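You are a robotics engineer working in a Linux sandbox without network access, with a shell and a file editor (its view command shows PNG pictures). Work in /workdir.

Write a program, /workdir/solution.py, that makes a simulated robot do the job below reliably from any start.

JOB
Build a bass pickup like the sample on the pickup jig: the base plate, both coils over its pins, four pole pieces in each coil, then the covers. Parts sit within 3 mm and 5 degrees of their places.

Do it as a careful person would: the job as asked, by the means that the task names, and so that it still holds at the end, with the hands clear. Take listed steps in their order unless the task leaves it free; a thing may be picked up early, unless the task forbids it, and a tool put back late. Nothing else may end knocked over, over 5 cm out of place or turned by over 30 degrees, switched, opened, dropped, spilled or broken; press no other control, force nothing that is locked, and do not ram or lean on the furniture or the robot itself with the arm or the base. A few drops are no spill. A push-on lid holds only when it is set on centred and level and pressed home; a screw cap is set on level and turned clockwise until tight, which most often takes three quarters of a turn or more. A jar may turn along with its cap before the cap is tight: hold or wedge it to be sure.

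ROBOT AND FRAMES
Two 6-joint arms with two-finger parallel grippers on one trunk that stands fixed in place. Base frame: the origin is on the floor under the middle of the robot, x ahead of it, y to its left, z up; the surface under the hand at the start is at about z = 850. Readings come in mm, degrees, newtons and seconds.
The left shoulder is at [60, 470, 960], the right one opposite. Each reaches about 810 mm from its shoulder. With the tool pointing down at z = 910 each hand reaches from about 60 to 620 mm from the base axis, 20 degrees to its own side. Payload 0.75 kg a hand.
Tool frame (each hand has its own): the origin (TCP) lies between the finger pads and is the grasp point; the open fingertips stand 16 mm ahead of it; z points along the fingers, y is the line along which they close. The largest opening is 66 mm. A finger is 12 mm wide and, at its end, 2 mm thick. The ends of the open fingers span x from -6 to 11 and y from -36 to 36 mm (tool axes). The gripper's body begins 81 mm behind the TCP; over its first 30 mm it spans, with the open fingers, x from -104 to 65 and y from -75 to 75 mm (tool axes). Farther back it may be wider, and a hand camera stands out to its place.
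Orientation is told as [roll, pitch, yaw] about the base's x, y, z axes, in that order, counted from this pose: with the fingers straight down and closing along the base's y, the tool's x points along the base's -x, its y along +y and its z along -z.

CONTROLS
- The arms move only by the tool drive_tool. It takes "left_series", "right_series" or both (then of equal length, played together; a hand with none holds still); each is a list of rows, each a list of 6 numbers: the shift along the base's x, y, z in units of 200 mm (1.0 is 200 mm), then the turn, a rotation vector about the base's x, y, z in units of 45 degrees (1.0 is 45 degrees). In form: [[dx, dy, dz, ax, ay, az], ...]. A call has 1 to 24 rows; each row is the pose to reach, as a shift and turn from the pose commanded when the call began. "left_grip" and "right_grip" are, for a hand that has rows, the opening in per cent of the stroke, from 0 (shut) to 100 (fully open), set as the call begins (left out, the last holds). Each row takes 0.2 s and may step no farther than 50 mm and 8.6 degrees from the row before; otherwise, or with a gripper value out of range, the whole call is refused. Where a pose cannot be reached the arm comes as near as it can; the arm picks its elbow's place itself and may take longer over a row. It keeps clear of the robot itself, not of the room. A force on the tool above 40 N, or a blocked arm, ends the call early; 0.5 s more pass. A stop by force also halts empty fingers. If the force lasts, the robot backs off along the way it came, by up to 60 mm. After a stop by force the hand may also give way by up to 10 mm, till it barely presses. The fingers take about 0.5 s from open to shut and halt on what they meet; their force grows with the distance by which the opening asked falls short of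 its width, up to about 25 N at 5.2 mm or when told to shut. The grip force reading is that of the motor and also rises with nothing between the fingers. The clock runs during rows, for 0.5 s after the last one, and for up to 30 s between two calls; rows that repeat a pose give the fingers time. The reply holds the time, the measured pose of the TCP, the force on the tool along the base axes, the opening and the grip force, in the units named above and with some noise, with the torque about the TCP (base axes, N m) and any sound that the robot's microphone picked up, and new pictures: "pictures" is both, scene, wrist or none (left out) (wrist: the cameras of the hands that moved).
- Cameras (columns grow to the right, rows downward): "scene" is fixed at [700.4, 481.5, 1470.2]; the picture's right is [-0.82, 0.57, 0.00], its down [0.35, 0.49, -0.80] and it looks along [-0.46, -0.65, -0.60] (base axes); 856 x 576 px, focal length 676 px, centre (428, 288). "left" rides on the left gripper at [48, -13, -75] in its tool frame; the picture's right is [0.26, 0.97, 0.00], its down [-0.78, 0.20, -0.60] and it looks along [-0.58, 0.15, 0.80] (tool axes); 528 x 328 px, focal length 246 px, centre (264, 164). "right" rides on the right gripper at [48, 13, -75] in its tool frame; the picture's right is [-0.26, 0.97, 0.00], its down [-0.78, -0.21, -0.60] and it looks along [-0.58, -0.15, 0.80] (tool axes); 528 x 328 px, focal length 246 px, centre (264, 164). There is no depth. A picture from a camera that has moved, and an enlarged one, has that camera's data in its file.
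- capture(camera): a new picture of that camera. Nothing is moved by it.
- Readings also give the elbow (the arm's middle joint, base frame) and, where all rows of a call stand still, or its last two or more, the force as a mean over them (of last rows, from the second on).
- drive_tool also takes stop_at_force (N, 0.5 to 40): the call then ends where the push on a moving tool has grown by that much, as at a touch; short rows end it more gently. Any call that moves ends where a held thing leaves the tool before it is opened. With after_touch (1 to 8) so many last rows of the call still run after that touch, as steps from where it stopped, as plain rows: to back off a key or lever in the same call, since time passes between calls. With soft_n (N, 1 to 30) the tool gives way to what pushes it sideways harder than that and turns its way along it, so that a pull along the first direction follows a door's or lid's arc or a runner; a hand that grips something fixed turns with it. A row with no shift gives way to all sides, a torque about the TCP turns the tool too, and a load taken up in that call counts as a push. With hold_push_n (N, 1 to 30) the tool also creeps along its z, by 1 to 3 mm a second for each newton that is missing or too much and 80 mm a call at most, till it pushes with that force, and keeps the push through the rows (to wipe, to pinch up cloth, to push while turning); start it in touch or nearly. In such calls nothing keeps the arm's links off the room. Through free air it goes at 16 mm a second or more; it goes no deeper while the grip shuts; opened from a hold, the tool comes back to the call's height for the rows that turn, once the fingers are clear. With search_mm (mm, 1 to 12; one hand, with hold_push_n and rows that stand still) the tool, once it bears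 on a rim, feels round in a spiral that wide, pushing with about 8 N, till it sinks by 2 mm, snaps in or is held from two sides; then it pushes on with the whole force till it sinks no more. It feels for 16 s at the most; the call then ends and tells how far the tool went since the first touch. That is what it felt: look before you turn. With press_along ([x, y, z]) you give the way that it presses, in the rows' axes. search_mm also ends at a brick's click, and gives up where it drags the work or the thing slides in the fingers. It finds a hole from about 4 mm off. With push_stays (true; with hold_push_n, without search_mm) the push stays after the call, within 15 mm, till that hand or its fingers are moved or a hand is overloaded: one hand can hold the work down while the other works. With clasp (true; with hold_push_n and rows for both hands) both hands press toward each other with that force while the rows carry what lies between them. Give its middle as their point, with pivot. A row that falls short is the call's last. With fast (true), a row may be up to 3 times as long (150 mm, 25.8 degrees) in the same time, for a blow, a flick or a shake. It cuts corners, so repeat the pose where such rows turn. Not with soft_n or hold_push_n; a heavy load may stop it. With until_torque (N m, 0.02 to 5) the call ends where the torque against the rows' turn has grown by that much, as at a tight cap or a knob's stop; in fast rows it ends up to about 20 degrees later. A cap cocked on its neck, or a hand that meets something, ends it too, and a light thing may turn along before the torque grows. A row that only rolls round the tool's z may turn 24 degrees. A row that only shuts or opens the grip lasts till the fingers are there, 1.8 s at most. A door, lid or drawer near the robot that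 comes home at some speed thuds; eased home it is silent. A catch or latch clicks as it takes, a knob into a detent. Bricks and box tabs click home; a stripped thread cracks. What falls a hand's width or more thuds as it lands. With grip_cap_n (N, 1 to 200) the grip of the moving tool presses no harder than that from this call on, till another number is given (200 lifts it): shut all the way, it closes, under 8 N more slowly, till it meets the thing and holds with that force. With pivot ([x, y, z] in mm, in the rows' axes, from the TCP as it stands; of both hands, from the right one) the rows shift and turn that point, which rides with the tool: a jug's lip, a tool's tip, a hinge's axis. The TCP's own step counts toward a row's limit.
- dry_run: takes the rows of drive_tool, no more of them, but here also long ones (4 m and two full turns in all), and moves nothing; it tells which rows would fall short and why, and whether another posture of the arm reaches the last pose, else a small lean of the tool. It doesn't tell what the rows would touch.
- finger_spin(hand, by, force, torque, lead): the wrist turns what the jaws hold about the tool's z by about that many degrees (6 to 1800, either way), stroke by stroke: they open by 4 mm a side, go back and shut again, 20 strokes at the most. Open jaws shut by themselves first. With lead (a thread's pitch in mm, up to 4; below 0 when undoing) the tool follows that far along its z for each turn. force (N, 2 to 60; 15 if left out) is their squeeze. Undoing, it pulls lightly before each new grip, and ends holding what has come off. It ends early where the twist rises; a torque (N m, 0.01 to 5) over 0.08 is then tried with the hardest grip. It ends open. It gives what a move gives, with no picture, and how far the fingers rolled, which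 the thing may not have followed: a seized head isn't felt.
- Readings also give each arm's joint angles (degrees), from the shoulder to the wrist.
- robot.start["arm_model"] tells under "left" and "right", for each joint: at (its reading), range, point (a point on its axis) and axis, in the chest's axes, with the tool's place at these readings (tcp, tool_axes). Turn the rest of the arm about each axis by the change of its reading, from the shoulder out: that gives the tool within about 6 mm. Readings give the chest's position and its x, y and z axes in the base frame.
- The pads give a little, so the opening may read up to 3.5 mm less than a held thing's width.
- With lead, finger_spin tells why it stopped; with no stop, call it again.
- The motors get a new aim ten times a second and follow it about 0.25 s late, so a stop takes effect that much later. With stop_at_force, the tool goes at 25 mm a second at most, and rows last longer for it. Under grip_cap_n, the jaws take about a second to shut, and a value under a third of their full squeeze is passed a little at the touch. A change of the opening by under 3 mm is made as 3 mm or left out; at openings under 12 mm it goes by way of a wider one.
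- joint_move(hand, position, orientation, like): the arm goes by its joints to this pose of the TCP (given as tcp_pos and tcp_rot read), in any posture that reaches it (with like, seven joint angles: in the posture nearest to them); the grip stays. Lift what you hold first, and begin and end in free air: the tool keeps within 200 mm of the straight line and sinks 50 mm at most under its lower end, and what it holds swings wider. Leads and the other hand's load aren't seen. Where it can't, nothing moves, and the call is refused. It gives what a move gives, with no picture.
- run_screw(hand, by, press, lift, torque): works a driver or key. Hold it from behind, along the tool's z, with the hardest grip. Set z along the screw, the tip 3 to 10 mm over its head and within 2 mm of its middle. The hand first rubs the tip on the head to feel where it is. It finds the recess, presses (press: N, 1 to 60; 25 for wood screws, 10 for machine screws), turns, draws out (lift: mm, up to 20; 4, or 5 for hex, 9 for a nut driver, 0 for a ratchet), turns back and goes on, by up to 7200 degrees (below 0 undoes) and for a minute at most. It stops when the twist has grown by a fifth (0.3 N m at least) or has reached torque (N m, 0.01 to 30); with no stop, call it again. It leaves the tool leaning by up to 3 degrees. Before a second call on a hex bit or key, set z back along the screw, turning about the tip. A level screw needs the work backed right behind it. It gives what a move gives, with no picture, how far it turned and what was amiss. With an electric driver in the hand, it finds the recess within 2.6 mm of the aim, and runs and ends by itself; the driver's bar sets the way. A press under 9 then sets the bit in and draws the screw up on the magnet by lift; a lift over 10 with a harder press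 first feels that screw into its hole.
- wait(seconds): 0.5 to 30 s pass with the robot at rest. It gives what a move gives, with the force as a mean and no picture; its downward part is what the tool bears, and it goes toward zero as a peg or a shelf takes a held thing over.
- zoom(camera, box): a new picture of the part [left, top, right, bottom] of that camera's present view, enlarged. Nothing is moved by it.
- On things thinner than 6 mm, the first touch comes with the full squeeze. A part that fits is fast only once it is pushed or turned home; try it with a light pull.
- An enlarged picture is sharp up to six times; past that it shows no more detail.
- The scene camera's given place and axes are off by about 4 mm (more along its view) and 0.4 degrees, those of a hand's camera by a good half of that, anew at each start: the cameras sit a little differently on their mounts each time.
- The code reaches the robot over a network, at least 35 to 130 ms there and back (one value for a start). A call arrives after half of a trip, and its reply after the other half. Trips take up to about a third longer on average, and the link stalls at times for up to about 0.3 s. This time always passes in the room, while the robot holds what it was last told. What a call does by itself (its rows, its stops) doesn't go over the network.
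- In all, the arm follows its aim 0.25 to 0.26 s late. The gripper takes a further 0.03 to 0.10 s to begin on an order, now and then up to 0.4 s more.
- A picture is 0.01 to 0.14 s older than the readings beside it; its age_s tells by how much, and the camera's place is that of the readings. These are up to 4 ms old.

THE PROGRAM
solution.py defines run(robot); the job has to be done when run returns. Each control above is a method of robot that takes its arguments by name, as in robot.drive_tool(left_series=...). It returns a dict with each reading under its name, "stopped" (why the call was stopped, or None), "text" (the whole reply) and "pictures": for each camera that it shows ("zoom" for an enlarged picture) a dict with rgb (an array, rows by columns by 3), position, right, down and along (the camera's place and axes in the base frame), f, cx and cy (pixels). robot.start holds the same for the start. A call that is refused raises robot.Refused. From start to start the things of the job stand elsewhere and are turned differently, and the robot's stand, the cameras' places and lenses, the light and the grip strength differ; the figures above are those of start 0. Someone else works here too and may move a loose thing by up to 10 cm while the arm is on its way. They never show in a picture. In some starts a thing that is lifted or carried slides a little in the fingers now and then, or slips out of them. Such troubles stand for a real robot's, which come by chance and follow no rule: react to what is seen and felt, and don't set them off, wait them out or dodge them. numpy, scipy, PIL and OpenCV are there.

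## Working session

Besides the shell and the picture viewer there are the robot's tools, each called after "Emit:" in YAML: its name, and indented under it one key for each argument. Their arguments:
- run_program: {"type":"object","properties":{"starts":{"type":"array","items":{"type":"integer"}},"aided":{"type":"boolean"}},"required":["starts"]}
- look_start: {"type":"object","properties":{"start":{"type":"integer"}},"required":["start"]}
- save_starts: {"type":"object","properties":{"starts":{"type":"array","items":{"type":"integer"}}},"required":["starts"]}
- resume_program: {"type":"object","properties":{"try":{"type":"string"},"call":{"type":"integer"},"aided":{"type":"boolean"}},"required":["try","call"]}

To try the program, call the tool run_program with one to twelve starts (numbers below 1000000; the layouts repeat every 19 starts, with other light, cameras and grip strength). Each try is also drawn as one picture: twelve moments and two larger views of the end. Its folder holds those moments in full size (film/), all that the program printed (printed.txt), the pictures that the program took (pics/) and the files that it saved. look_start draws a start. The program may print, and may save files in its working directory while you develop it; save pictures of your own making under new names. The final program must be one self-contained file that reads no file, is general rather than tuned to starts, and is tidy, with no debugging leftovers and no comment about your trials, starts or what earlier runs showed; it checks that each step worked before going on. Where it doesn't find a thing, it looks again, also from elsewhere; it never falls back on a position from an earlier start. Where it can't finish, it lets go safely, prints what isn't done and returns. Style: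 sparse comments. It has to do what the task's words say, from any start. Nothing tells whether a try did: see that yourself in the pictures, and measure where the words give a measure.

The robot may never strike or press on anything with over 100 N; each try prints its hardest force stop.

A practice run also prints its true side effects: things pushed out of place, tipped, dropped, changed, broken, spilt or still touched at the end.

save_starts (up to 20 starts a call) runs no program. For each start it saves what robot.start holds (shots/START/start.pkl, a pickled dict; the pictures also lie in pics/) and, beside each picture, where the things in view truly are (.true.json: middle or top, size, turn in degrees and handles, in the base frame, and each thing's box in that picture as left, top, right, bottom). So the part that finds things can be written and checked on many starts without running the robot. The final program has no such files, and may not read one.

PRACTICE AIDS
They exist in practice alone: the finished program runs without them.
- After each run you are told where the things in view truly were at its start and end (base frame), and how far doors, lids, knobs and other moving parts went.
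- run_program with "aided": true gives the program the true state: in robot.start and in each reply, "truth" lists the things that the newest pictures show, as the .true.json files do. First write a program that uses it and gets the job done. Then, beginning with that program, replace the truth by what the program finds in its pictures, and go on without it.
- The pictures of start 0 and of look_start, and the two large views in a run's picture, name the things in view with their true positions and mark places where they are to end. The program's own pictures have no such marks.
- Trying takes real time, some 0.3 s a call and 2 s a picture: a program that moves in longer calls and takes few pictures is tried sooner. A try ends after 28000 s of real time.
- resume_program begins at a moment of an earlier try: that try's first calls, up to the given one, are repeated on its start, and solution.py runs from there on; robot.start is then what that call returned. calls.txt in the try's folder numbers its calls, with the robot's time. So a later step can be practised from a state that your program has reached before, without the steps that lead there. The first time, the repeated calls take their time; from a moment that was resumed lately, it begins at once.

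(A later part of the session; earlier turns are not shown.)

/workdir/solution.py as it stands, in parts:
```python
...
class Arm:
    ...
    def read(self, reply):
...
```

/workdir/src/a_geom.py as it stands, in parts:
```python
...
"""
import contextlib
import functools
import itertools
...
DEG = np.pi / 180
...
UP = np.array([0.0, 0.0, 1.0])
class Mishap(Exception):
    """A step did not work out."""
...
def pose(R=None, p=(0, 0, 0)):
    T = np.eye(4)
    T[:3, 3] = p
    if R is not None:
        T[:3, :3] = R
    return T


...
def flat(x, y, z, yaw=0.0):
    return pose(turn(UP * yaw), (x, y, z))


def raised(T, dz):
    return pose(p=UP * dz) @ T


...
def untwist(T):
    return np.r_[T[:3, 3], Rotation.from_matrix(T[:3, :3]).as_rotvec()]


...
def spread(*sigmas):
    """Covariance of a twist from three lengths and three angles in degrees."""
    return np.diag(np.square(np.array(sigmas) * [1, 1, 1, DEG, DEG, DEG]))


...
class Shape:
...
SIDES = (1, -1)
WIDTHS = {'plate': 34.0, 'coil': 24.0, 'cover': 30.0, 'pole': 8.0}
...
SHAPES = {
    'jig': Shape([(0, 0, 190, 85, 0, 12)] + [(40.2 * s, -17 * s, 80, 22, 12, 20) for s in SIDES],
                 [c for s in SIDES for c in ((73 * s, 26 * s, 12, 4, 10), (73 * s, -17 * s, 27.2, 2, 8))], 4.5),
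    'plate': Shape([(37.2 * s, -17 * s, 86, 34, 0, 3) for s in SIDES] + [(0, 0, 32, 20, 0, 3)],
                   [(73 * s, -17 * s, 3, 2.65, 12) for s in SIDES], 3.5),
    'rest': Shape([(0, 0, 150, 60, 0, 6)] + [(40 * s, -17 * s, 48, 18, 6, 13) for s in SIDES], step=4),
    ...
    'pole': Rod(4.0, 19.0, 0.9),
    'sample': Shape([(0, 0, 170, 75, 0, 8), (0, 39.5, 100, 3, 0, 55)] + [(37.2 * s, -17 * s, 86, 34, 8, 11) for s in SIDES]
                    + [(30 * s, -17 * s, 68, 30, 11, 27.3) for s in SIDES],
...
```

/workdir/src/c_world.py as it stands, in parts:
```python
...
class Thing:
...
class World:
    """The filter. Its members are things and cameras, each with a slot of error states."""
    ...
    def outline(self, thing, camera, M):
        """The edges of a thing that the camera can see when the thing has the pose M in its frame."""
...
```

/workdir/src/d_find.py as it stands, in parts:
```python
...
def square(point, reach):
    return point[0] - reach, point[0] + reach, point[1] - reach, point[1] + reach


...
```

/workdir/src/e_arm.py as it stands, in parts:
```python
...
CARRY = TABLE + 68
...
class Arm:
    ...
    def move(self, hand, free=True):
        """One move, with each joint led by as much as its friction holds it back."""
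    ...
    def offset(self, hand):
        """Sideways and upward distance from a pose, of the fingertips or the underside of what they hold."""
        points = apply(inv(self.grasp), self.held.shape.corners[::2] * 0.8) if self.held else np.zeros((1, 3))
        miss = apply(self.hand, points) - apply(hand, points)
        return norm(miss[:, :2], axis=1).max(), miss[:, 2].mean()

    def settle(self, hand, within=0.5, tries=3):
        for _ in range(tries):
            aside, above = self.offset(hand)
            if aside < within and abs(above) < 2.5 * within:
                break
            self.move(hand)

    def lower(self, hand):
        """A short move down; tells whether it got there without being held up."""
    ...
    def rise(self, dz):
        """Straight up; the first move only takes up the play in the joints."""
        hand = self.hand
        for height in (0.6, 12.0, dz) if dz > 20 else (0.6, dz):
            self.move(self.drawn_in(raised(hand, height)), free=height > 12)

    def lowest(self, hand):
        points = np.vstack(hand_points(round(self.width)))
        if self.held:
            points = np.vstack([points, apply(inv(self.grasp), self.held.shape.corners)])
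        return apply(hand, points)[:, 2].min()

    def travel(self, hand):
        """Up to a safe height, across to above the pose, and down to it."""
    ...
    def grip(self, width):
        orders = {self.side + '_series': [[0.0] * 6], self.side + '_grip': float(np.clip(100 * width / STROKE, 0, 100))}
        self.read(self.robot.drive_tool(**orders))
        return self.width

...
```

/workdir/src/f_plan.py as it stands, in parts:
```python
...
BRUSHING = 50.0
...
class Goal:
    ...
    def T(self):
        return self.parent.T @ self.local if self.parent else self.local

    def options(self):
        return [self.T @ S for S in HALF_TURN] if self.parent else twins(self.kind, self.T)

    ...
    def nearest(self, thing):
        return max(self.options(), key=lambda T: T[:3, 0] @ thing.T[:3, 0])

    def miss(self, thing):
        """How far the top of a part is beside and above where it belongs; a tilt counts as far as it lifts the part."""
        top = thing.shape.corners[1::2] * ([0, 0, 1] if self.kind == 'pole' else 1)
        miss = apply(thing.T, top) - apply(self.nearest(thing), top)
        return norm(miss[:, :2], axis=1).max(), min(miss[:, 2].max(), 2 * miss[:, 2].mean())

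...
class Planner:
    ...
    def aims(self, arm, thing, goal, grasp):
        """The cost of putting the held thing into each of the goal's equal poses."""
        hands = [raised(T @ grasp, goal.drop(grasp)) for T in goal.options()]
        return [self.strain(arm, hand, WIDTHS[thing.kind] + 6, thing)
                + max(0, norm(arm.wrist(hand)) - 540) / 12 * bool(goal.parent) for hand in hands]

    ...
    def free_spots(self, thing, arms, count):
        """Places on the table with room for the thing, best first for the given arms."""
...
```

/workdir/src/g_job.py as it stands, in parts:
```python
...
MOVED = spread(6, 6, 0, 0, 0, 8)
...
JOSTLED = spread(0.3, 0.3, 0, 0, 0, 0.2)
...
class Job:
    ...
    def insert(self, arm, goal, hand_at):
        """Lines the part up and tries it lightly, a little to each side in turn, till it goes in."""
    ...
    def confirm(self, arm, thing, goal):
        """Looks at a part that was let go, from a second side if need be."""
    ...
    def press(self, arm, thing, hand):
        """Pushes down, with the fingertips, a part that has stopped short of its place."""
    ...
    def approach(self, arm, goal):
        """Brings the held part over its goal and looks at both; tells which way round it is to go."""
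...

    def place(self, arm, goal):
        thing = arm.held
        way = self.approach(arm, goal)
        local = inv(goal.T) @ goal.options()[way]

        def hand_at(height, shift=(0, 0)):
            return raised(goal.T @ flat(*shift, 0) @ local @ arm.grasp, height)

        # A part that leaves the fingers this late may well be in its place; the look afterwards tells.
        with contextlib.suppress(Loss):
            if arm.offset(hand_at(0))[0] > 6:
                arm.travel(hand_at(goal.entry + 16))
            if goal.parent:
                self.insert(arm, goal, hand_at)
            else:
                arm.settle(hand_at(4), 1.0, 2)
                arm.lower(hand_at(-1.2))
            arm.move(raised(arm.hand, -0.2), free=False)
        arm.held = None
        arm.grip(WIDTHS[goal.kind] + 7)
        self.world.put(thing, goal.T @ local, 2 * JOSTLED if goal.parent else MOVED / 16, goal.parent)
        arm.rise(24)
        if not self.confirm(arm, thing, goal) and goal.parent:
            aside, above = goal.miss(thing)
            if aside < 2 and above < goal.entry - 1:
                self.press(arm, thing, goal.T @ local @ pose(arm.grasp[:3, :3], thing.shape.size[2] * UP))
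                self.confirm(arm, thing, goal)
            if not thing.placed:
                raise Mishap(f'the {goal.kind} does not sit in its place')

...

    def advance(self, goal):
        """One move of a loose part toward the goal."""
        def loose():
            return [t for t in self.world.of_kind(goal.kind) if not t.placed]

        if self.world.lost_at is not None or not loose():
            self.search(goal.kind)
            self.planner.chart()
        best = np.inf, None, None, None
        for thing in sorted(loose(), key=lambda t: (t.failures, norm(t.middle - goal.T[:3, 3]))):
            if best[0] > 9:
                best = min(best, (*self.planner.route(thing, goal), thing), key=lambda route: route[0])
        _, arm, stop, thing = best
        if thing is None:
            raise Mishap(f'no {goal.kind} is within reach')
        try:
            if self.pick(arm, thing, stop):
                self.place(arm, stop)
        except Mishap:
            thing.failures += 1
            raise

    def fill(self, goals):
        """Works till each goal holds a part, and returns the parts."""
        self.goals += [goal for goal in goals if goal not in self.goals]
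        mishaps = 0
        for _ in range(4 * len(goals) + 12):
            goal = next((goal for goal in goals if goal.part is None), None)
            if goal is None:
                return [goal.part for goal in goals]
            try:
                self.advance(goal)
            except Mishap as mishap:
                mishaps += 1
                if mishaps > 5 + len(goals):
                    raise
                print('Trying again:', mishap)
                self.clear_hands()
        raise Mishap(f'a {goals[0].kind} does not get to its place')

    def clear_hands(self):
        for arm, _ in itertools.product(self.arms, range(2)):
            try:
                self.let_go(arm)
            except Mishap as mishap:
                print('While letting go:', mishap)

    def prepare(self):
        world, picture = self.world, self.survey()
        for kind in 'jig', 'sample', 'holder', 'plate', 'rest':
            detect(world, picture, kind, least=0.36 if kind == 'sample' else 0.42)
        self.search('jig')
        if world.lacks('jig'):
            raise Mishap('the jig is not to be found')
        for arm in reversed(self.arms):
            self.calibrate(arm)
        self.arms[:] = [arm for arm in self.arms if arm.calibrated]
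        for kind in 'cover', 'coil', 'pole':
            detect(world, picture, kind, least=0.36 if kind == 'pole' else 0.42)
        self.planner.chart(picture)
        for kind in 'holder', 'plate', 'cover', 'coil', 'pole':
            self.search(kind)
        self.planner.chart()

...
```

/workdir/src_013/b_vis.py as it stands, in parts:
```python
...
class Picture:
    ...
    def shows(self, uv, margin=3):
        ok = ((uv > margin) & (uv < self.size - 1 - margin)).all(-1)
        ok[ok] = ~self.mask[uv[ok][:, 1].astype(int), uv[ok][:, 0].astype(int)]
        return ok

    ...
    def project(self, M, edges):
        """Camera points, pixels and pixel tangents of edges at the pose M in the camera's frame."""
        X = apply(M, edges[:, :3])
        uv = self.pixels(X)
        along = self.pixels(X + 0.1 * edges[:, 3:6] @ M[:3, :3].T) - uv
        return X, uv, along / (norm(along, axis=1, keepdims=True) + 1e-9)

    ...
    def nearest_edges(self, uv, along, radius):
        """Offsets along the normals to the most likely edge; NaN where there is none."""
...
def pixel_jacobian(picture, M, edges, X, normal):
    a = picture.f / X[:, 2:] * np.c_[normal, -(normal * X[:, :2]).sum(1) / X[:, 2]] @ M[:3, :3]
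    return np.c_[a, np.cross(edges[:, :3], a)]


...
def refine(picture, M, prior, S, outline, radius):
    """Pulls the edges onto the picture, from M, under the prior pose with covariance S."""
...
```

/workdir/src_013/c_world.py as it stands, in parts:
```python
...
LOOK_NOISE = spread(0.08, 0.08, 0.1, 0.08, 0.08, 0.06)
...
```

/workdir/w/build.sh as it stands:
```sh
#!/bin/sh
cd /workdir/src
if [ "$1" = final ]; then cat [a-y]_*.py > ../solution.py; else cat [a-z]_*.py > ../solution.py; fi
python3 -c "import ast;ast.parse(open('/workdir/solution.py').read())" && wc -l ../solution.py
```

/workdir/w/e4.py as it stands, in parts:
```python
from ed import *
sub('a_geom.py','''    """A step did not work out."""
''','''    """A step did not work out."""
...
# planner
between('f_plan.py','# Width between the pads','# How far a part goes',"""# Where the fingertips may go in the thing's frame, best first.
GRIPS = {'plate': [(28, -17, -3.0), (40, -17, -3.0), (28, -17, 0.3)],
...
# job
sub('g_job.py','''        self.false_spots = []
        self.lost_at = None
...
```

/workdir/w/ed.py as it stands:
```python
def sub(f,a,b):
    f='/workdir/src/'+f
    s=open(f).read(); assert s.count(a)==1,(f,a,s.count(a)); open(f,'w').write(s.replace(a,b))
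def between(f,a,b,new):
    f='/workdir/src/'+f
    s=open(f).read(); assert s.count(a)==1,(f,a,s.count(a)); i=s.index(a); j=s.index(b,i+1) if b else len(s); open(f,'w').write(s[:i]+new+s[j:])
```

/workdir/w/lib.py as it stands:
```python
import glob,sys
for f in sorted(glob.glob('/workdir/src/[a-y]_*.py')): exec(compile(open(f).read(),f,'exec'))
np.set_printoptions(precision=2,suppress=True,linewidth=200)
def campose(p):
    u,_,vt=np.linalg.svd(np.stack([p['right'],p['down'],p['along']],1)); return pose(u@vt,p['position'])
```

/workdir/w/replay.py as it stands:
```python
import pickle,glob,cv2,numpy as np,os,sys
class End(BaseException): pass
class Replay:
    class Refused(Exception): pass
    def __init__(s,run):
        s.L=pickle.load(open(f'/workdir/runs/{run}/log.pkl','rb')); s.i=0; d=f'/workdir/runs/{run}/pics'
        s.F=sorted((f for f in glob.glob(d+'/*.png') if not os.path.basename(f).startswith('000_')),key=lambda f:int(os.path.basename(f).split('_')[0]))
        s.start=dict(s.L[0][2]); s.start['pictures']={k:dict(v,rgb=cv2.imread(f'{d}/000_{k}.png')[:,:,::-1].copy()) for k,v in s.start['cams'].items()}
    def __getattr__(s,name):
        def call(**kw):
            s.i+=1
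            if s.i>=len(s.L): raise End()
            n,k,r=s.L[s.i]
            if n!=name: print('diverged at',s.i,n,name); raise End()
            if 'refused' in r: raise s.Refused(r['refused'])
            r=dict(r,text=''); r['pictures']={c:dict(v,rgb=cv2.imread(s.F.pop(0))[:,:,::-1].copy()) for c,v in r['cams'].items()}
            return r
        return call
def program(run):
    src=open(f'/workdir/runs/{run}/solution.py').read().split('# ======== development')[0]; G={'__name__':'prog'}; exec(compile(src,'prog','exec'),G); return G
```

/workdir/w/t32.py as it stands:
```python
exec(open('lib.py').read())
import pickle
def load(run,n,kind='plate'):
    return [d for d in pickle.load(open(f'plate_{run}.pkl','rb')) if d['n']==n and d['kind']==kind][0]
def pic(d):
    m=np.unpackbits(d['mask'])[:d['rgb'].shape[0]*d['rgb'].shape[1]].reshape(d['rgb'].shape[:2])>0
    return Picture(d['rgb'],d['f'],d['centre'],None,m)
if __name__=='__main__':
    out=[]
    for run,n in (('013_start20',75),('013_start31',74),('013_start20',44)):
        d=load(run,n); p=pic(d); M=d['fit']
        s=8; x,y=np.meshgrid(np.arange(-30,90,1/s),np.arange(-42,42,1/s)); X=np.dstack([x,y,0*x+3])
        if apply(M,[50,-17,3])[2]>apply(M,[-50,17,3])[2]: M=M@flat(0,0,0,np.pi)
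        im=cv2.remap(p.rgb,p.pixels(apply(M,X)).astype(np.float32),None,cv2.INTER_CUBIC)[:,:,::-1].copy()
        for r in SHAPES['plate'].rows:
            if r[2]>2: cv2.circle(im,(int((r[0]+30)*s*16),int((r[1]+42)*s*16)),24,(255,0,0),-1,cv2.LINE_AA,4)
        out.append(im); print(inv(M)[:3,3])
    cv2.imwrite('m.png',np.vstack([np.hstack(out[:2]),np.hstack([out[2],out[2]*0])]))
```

```bash
cd /workdir/w; cat > e5.py <<'E'
from ed import *
sub('a_geom.py','import contextlib\n','')
sub('f_plan.py',"key=lambda T: T[:3, 0] @ thing.T[:3, 0])","key=lambda T: np.sum(T[:3, :3] * thing.T[:3, :3]))")
between('g_job.py','    def place(self, arm, goal):','    def advance(','''    def deliver(self, arm, goal):
        way = self.approach(arm, goal)
        local = inv(goal.T) @ goal.options()[way]

        def hand_at(height, shift=(0, 0)):
            return raised(goal.T @ flat(*shift, 0) @ local @ arm.grasp, height)

        if arm.offset(hand_at(0))[0] > 6:
            arm.travel(hand_at(goal.entry + 16))
        if goal.parent:
            self.insert(arm, goal, hand_at)
        else:
            arm.settle(hand_at(4), 1.0, 2)
            arm.lower(hand_at(-1.2))
        arm.move(raised(arm.hand, -0.2), free=False)

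    def place(self, arm, goal):
        thing = arm.held
        try:
            self.deliver(arm, goal)
        except Loss:
            # A part that leaves the fingers right over its goal may well have fallen into it.
            if norm((arm.hand @ inv(arm.grasp) - goal.T)[:2, 3]) > 5:
                raise
        arm.held, thing.T = None, arm.hand @ inv(arm.grasp)
        arm.grip(WIDTHS[goal.kind] + 7)
        self.world.put(thing, goal.nearest(thing), 2 * JOSTLED if goal.parent else MOVED / 16, goal.parent)
        arm.rise(24)
        if not self.confirm(arm, thing, goal) and goal.parent:
            aside, above = goal.miss(thing)
            if aside < 2 and 0 < above < goal.entry - 1:
                self.press(arm, thing, goal.nearest(thing) @ pose(arm.grasp[:3, :3], thing.shape.size[2] * UP))
                self.confirm(arm, thing, goal)
            if not thing.placed:
                raise Mishap(f'the {goal.kind} does not sit in its place')

    def set_aside(self, arm):
        for spot in self.planner.free_spots(arm.held, [arm], 3) if arm.held else []:
            if min(self.planner.aims(arm, arm.held, spot, arm.grasp)) < BRUSHING:
                return self.place(arm, spot)

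    def let_go(self, arm):
        """Puts what the hand still holds back where it came from, and lifts the hand clear."""
        thing = arm.held
        if thing:
            arm.travel(raised(thing.T @ arm.taken, 20))
            arm.settle(raised(thing.T @ arm.taken, 8))
            arm.lower(thing.T @ arm.taken)
            arm.held = None
            self.world.put(thing, thing.T, MOVED / 16)
        if thing or arm.lowest(arm.hand) < CARRY - 40:
            arm.grip(max(arm.width + 6, 14))
            arm.rise(30)

    def clear_hands(self):
        for arm, step in itertools.product(self.arms, (self.set_aside, self.let_go)):
            try:
                step(arm)
            except Mishap as mishap:
                print('While letting go:', mishap)

''')
between('g_job.py','''    def clear_hands(self):
        for arm, _ in''','    def prepare(','')
sub('g_job.py','''                self.clear_hands()
        raise Mishap(f'a {''','''                self.clear_hands()
                if any(arm.held for arm in self.arms):
                    raise
        raise Mishap(f'a {''')
E
python3 e5.py && ./build.sh && sed -n '140,290p' ../src/g_job.py
```

```text
1743 ../solution.py

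    # ------------------------------------------------------------ handling

    def claim(self, thing, picture):
        """Counts a part as placed if it sits in an open goal, and measures it anew as lying level there."""
        for goal in self.goals:
            if goal.part is None and goal.kind == thing.kind and not thing.placed and goal.holds(thing):
                goal.part, thing.placed = thing, True
                self.world.put(thing, goal.nearest(thing), 2 * JOSTLED, goal.parent)
                self.world.see(picture, thing)
        return thing.placed

    def pick(self, arm, thing, goal):
        """Tells whether the thing was taken; it is not if it has to be planned anew or is in its place."""
        _, grasp, source, opening = self.planner.plan(arm, thing, goal, thing.T)
        local, before = inv(thing.T) @ source, thing.corners
        depth = thing.corners[:, 2].max() - (source @ grasp)[2, 3]
        self.make_way(arm)
        for height, margin in (36, 22), (9, 7):
            arm.travel(raised(thing.T @ local @ grasp, depth + height))
            if abs(arm.width - opening) > 2:
                arm.grip(opening)
            picture = arm.look(thing.corners, margin)
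            if not self.world.see(picture, thing, thing.own(PROPPED if is_leaning(thing.T) else MOVED)):
                self.false_spots.append(thing.middle)
                raise self.world.lose(thing, thing.middle, 'is not where it was')
            if self.claim(thing, picture):
                return False
            shifted = norm(thing.corners - before, axis=1).max() > 3
            if shifted and self.planner.strain(arm, thing.T @ local @ grasp, opening, thing) > BRUSHING:
                return False
        hand = thing.T @ local @ grasp
        arm.settle(raised(hand, depth + 2), 0.7, 2)
        if not arm.lower(hand):
            raise Mishap(f'something is in the way of the {thing.kind}')
        arm.settle(hand, 0.6, 2)
        arm.grip(0)
        thing.T = thing.T @ local
        arm.held, arm.taken = thing, inv(thing.T) @ arm.hand
        arm.taken[1, 3] = grasp[1, 3]
        arm.grasp = arm.taken
        self.world.remove(thing)
        arm.check_hold()
        arm.rise(26)
        return True

    def jostle(self):
        for goal in self.goals:
            if goal.part and goal.kind != 'pole':
                self.world.loosen(goal.part, JOSTLED)

    def insert(self, arm, goal, hand_at):
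        """Lines the part up and tries it lightly, a little to each side in turn, till it goes in."""
        for attempt, shift in enumerate(SHIFTS):
            arm.move(hand_at(goal.entry + 7, shift))
            arm.settle(hand_at(goal.entry + 3, shift), 0.5, 2)
            self.sight(arm, goal, knocked=attempt % 2 == 1)
            arm.settle(hand_at(goal.entry + 2.5, shift), 0.4, 4)
            end = goal.drop(arm.grasp) - 0.4
            home = arm.lower(hand_at(max(goal.entry - 3, end), shift)) and arm.lower(hand_at(end, shift))
            self.jostle()
            if home:
                return
            arm.rise(hand_at(goal.entry + 9)[2, 3] - arm.hand[2, 3])
        raise Mishap(f'the {goal.kind} does not go home')

    def confirm(self, arm, thing, goal):
        """Looks at a part that was let go, from a second side if need be."""
        slack = thing.own(UNSEATED if goal.parent else MOVED / 4)
        for again in False, True:
            if not again or self.view(arm, thing.middle, 60, 170):
                picture = arm.look(np.vstack([thing.corners, (goal.parent or thing).corners]), 10)
                self.landmarks(picture, [thing])
                if self.world.see(picture, thing, slack):
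                    return self.claim(thing, picture)
        raise self.world.lose(thing, thing.middle, 'is not where it was put')

    def press(self, arm, thing, hand):
        """Pushes down, with the fingertips, a part that has stopped short of its place."""
        arm.travel(raised(hand, 25))
        arm.grip(0 if thing.kind == 'pole' else 16)
        arm.settle(raised(hand, 14), 0.6, 3)
        arm.lower(raised(hand, -1))
        arm.rise(24)
        arm.grip(WIDTHS[thing.kind] + 12)
        self.world.loosen(thing, UNSEATED)

    def approach(self, arm, goal):
        """Brings the held part over its goal and looks at both; tells which way round it is to go."""
        for back, height in (0, 16), (30, 16), (0, 45):
            costs = self.planner.aims(arm, arm.held, goal, arm.grasp)
            if np.isinf(min(costs)):
                raise Mishap(f'the {goal.kind} cannot be put there as it is held')
            way = np.argmin(costs)
            hand = raised(goal.options()[way] @ arm.grasp, goal.entry + height)
            arm.travel(pose(p=back * unit(hand[:3, 0] * [1, 1, 0])) @ hand)
            seen = self.sight(arm, goal) or goal.parent is None
            if seen and np.isfinite(self.planner.aims(arm, arm.held, goal, arm.grasp)[way]):
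                return way
        raise Mishap(f'the place for the {goal.kind} is not to be seen')

    def deliver(self, arm, goal):
        way = self.approach(arm, goal)
        local = inv(goal.T) @ goal.options()[way]

        def hand_at(height, shift=(0, 0)):
            return raised(goal.T @ flat(*shift, 0) @ local @ arm.grasp, height)

        if arm.offset(hand_at(0))[0] > 6:
            arm.travel(hand_at(goal.entry + 16))
        if goal.parent:
            self.insert(arm, goal, hand_at)
        else:
            arm.settle(hand_at(4), 1.0, 2)
            arm.lower(hand_at(-1.2))
        arm.move(raised(arm.hand, -0.2), free=False)

    def place(self, arm, goal):
        thing = arm.held
        try:
            self.deliver(arm, goal)
        except Loss:
            # A part that leaves the fingers right over its goal may well have fallen into it.
            if norm((arm.hand @ inv(arm.grasp) - goal.T)[:2, 3]) > 5:
                raise
        arm.held, thing.T = None, arm.hand @ inv(arm.grasp)
        arm.grip(WIDTHS[goal.kind] + 7)
        self.world.put(thing, goal.nearest(thing), 2 * JOSTLED if goal.parent else MOVED / 16, goal.parent)
        arm.rise(24)
        if not self.confirm(arm, thing, goal) and goal.parent:
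            aside, above = goal.miss(thing)
            if aside < 2 and 0 < above < goal.entry - 1:
                self.press(arm, thing, goal.nearest(thing) @ pose(arm.grasp[:3, :3], thing.shape.size[2] * UP))
                self.confirm(arm, thing, goal)
            if not thing.placed:
                raise Mishap(f'the {goal.kind} does not sit in its place')

    def set_aside(self, arm):
        for spot in self.planner.free_spots(arm.held, [arm], 3) if arm.held else []:
            if min(self.planner.aims(arm, arm.held, spot, arm.grasp)) < BRUSHING:
                return self.place(arm, spot)

    def let_go(self, arm):
        """Puts what the hand still holds back where it came from, and lifts the hand clear."""
        thing = arm.held
        if thing:
            arm.travel(raised(thing.T @ arm.taken, 20))
            arm.settle(raised(thing.T @ arm.taken, 8))
            arm.lower(thing.T @ arm.taken)
            arm.held = None
            self.world.put(thing, thing.T, MOVED / 16)
```

```bash
cd /workdir/w; export OMP_NUM_THREADS=1 OPENBLAS_NUM_THREADS=1; python3 - <<'E'
from ed import *
sub('g_job.py',"arm.lowest(arm.hand) < CARRY - 40","arm.lowest(arm.hand) < CARRY - 25")
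E
./build.sh; cat > smoke.py <<'E'
from replay import *
os.makedirs('/tmp/smoke',exist_ok=True); os.chdir('/tmp/smoke')
G={'__name__':'prog'}; exec(compile(open('/workdir/solution.py').read(),'prog','exec'),G); G['_S']['draw']=False
rb=Replay(sys.argv[1])
try: G['run'](rb)
except End: print('ended at',rb.i)
for l in G['_S']['lines']:
    if any(k in l for k in sys.argv[2].split('|')): print(l[:170])
E
(python3 smoke.py 013_start29 'PLACED|MISHAP|SEATED|Trace|REVIEW' > o1.txt 2>&1 & python3 smoke.py 013_start20 'PLACED|MISHAP|SEATED|Trace|match plate' > o2.txt 2>&1; wait); tail -20 o1.txt; tail o2.txt
```

```text
1743 ../solution.py
diverged at 58 wait joint_move
ended at 58
ended at 80
[17 14s]    match plate q 0.69 n 20 chi 4 [ 1.5 -0.4  1.9] [ 0.1  0.  -0. ]
[20 18s]    match plate q 0.58 n 115 chi 2 [-0.1 -0.1 -0.7] [-0.2  0.1  0. ]
[23 22s]    match plate q 0.59 n 71 chi 4 [ 0.5 -0.2  0.7] [ 0.1 -0.  -0.1]
[41 58s]    match plate q 0.66 n 87 chi 15 [-2.6 -0.5 -2.8] [ 0.1  0.4 -0.1]
[44 60s]    match plate q 0.64 n 84 chi 3 [-0.4  0.   0.2] [-0.   0.1  0. ]
[75 87s]    match plate q 0.55 n 86 chi 4 [-0.3  0.6 -0.2] [ 0.1 -0.   0.3]
[75 87s]    match plate+ q 0.61 n 86 chi 333 [-0.4  0.3 -0.6] [ 4.1 -1.2  0.3]
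[75 87s]    match plate q 0.54 n 86 chi 4 [-0.3  0.6 -0.2] [ 0.1 -0.   0.3]
[75 87s] PLACED plate [ 1.02 -0.17]
```

```bash
cd /workdir/w; export OMP_NUM_THREADS=1 OPENBLAS_NUM_THREADS=1; cat > t33.py <<'E'
from t32 import *
D=[d for f in sorted(glob.glob('plate_013*.pkl')) for d in pickle.load(open(f,'rb')) if d['kind']=='plate' and d['q']>0.4 and not (d['run'].endswith('24') and 100<d['n']<260) and not (d['stage']=='after' and d['run'][-2:] in('20','31','37'))]
D=[d for d in D if np.arccos(min(1,d['T'][2,2]))<0.5*DEG]
print(len(D))
def trial(w,l,cx,cy,bl,bw,r,show=False):
    sh=Shape([(cx*s,-cy*s,l,w,0,3) for s in SIDES]+[(0,0,bl,bw,0,3)],[(73*s,-17*s,3,r,12) for s in SIDES],3.5)
    qs=[];tilt=[];res={}
    for d in D:
        W=World(); t=Thing('plate',d['T']); t.shape=sh
        W.members=[Thing(k,T) for k,T in d['others'] if k in('coil','jig')]
        p=pic(d); ol=lambda at:W.outline(t,d['cam'],at)
        f=refine(p,d['fit'],d['M'],d['S']+LOOK_NOISE+spread(.3,.3,0,0,0,.3),ol,4); qs.append(f.quality)
        g=refine(p,f.M,d['M'],d['S']+LOOK_NOISE+spread(1,1,3,3,3,1),ol,4); x=untwist(inv(f.M)@g.M); tilt.append([x[2],x[3]/DEG,x[4]/DEG])
        if show:
            e=ol(f.M); X,uv,al=p.project(f.M,e); k=p.shows(uv); e,X,uv,al=e[k],X[k],uv[k],al[k]
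            off,n=p.nearest_edges(uv,al,3); J=pixel_jacobian(p,f.M,e,X,n)
            for row,o,j in zip(e,off,J):
                if np.isfinite(o) and row[2]>2:
                    s=np.sign(-row[1]+1e-3*row[0]) if abs(row[1])>0.6 else np.sign(row[0])
                    if abs(row[3])>0.999: res.setdefault(('y',round(abs(row[1]))),[]).append(o/j[1]*(np.sign(row[1]) if abs(row[1])>1 else -np.sign(row[0])))
                    elif abs(row[4])>0.999: res.setdefault(('x',round(abs(row[0]))),[]).append(o/j[0]*np.sign(row[0]))
    print((w,l,cx,cy,bl,bw,r),'q %.3f'%np.mean(qs),'rms z/roll/pitch',np.sqrt(np.mean(np.square(tilt),0)),flush=True)
    for k,v in sorted(res.items()):
        if len(v)>20: print('   ',k,len(v),np.percentile(v,[25,50,75]))
trial(34,86,37.2,17,32,20,2.65,True)
trial(33.6,85.6,37.2,17,32,20,2.65,True)
trial(33.3,85.3,37.2,17,32,20,2.65)
trial(33.6,85.6,37,17,32,20,2.65)
trial(33.6,86,37,17,32,20,2.65)
E
python3 t33.py
```

```text
50
(34, 86, 37.2, 17, 32, 20, 2.65) q 0.582 rms z/roll/pitch [0.85 1.95 0.83]
    ('x', 6) 535 [-0.03  0.03  0.09]
    ('x', 16) 166 [0.02 0.1  0.2 ]
    ('x', 80) 442 [0.01 0.07 0.14]
    ('y', 0) 866 [0.02 0.19 0.41]
    ('y', 10) 221 [-0.06  0.06  0.25]
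    ('y', 34) 1232 [-0.21 -0.06  0.  ]
(33.6, 85.6, 37.2, 17, 32, 20, 2.65) q 0.587 rms z/roll/pitch [0.81 1.67 0.53]
    ('x', 6) 528 [0.04 0.15 0.32]
    ('x', 16) 166 [-0.03  0.04  0.17]
    ('x', 80) 440 [0.03 0.09 0.18]
    ('y', 0) 874 [-0.09  0.05  0.23]
    ('y', 10) 221 [-0.04  0.05  0.21]
    ('y', 34) 1235 [-0.13 -0.03  0.03]
(33.3, 85.3, 37.2, 17, 32, 20, 2.65) q 0.573 rms z/roll/pitch [0.66 1.09 0.58]
(33.6, 85.6, 37, 17, 32, 20, 2.65) q 0.595 rms z/roll/pitch [0.68 1.32 0.69]
(33.6, 86, 37, 17, 32, 20, 2.65) q 0.596 rms z/roll/pitch [0.72 1.09 0.78]
```

```bash
cd /workdir/w; python3 - <<'E'
from ed import *
sub('a_geom.py',"'plate': Shape([(37.2 * s, -17 * s, 86, 34, 0, 3)","'plate': Shape([(37 * s, -17 * s, 86, 33.6, 0, 3)")
sub('a_geom.py',"[(37.2 * s, -17 * s, 86, 34, 8, 11)","[(37 * s, -17 * s, 86, 33.6, 8, 11)")
E
./build.sh; export OMP_NUM_THREADS=1; python3 - <<'E'
exec(open('lib.py').read())
print(len(SHAPES['plate'].rows), SHAPES['plate'].size)
r=SHAPES['plate'].rows; print(r[(np.abs(r[:,1])<0.5)&(r[:,2]>2)][:,:2].T)
E
```

```text
1743 ../solution.py
226 [160.   67.6   3. ]
[[ 77.37  73.86  70.35  66.84  63.33  59.82  56.31  52.8   49.29  45.78  42.27  38.76  35.24  31.73  28.22  24.71  21.2   17.69 -77.37 -73.86 -70.35 -66.84 -63.33 -59.82 -56.31 -52.8  -49.29 -45.78
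  -42.27 -38.76 -35.24 -31.73 -28.22 -24.71 -21.2  -17.69  16.   -16.  ]
 [ -0.2   -0.2   -0.2   -0.2   -0.2   -0.2   -0.2   -0.2   -0.2   -0.2   -0.2   -0.2   -0.2   -0.2   -0.2   -0.2   -0.2   -0.2    0.2    0.2    0.2    0.2    0.2    0.2    0.2    0.2    0.2    0.2
    0.2    0.2    0.2    0.2    0.2    0.2    0.2    0.2    0.     0.  ]]
```

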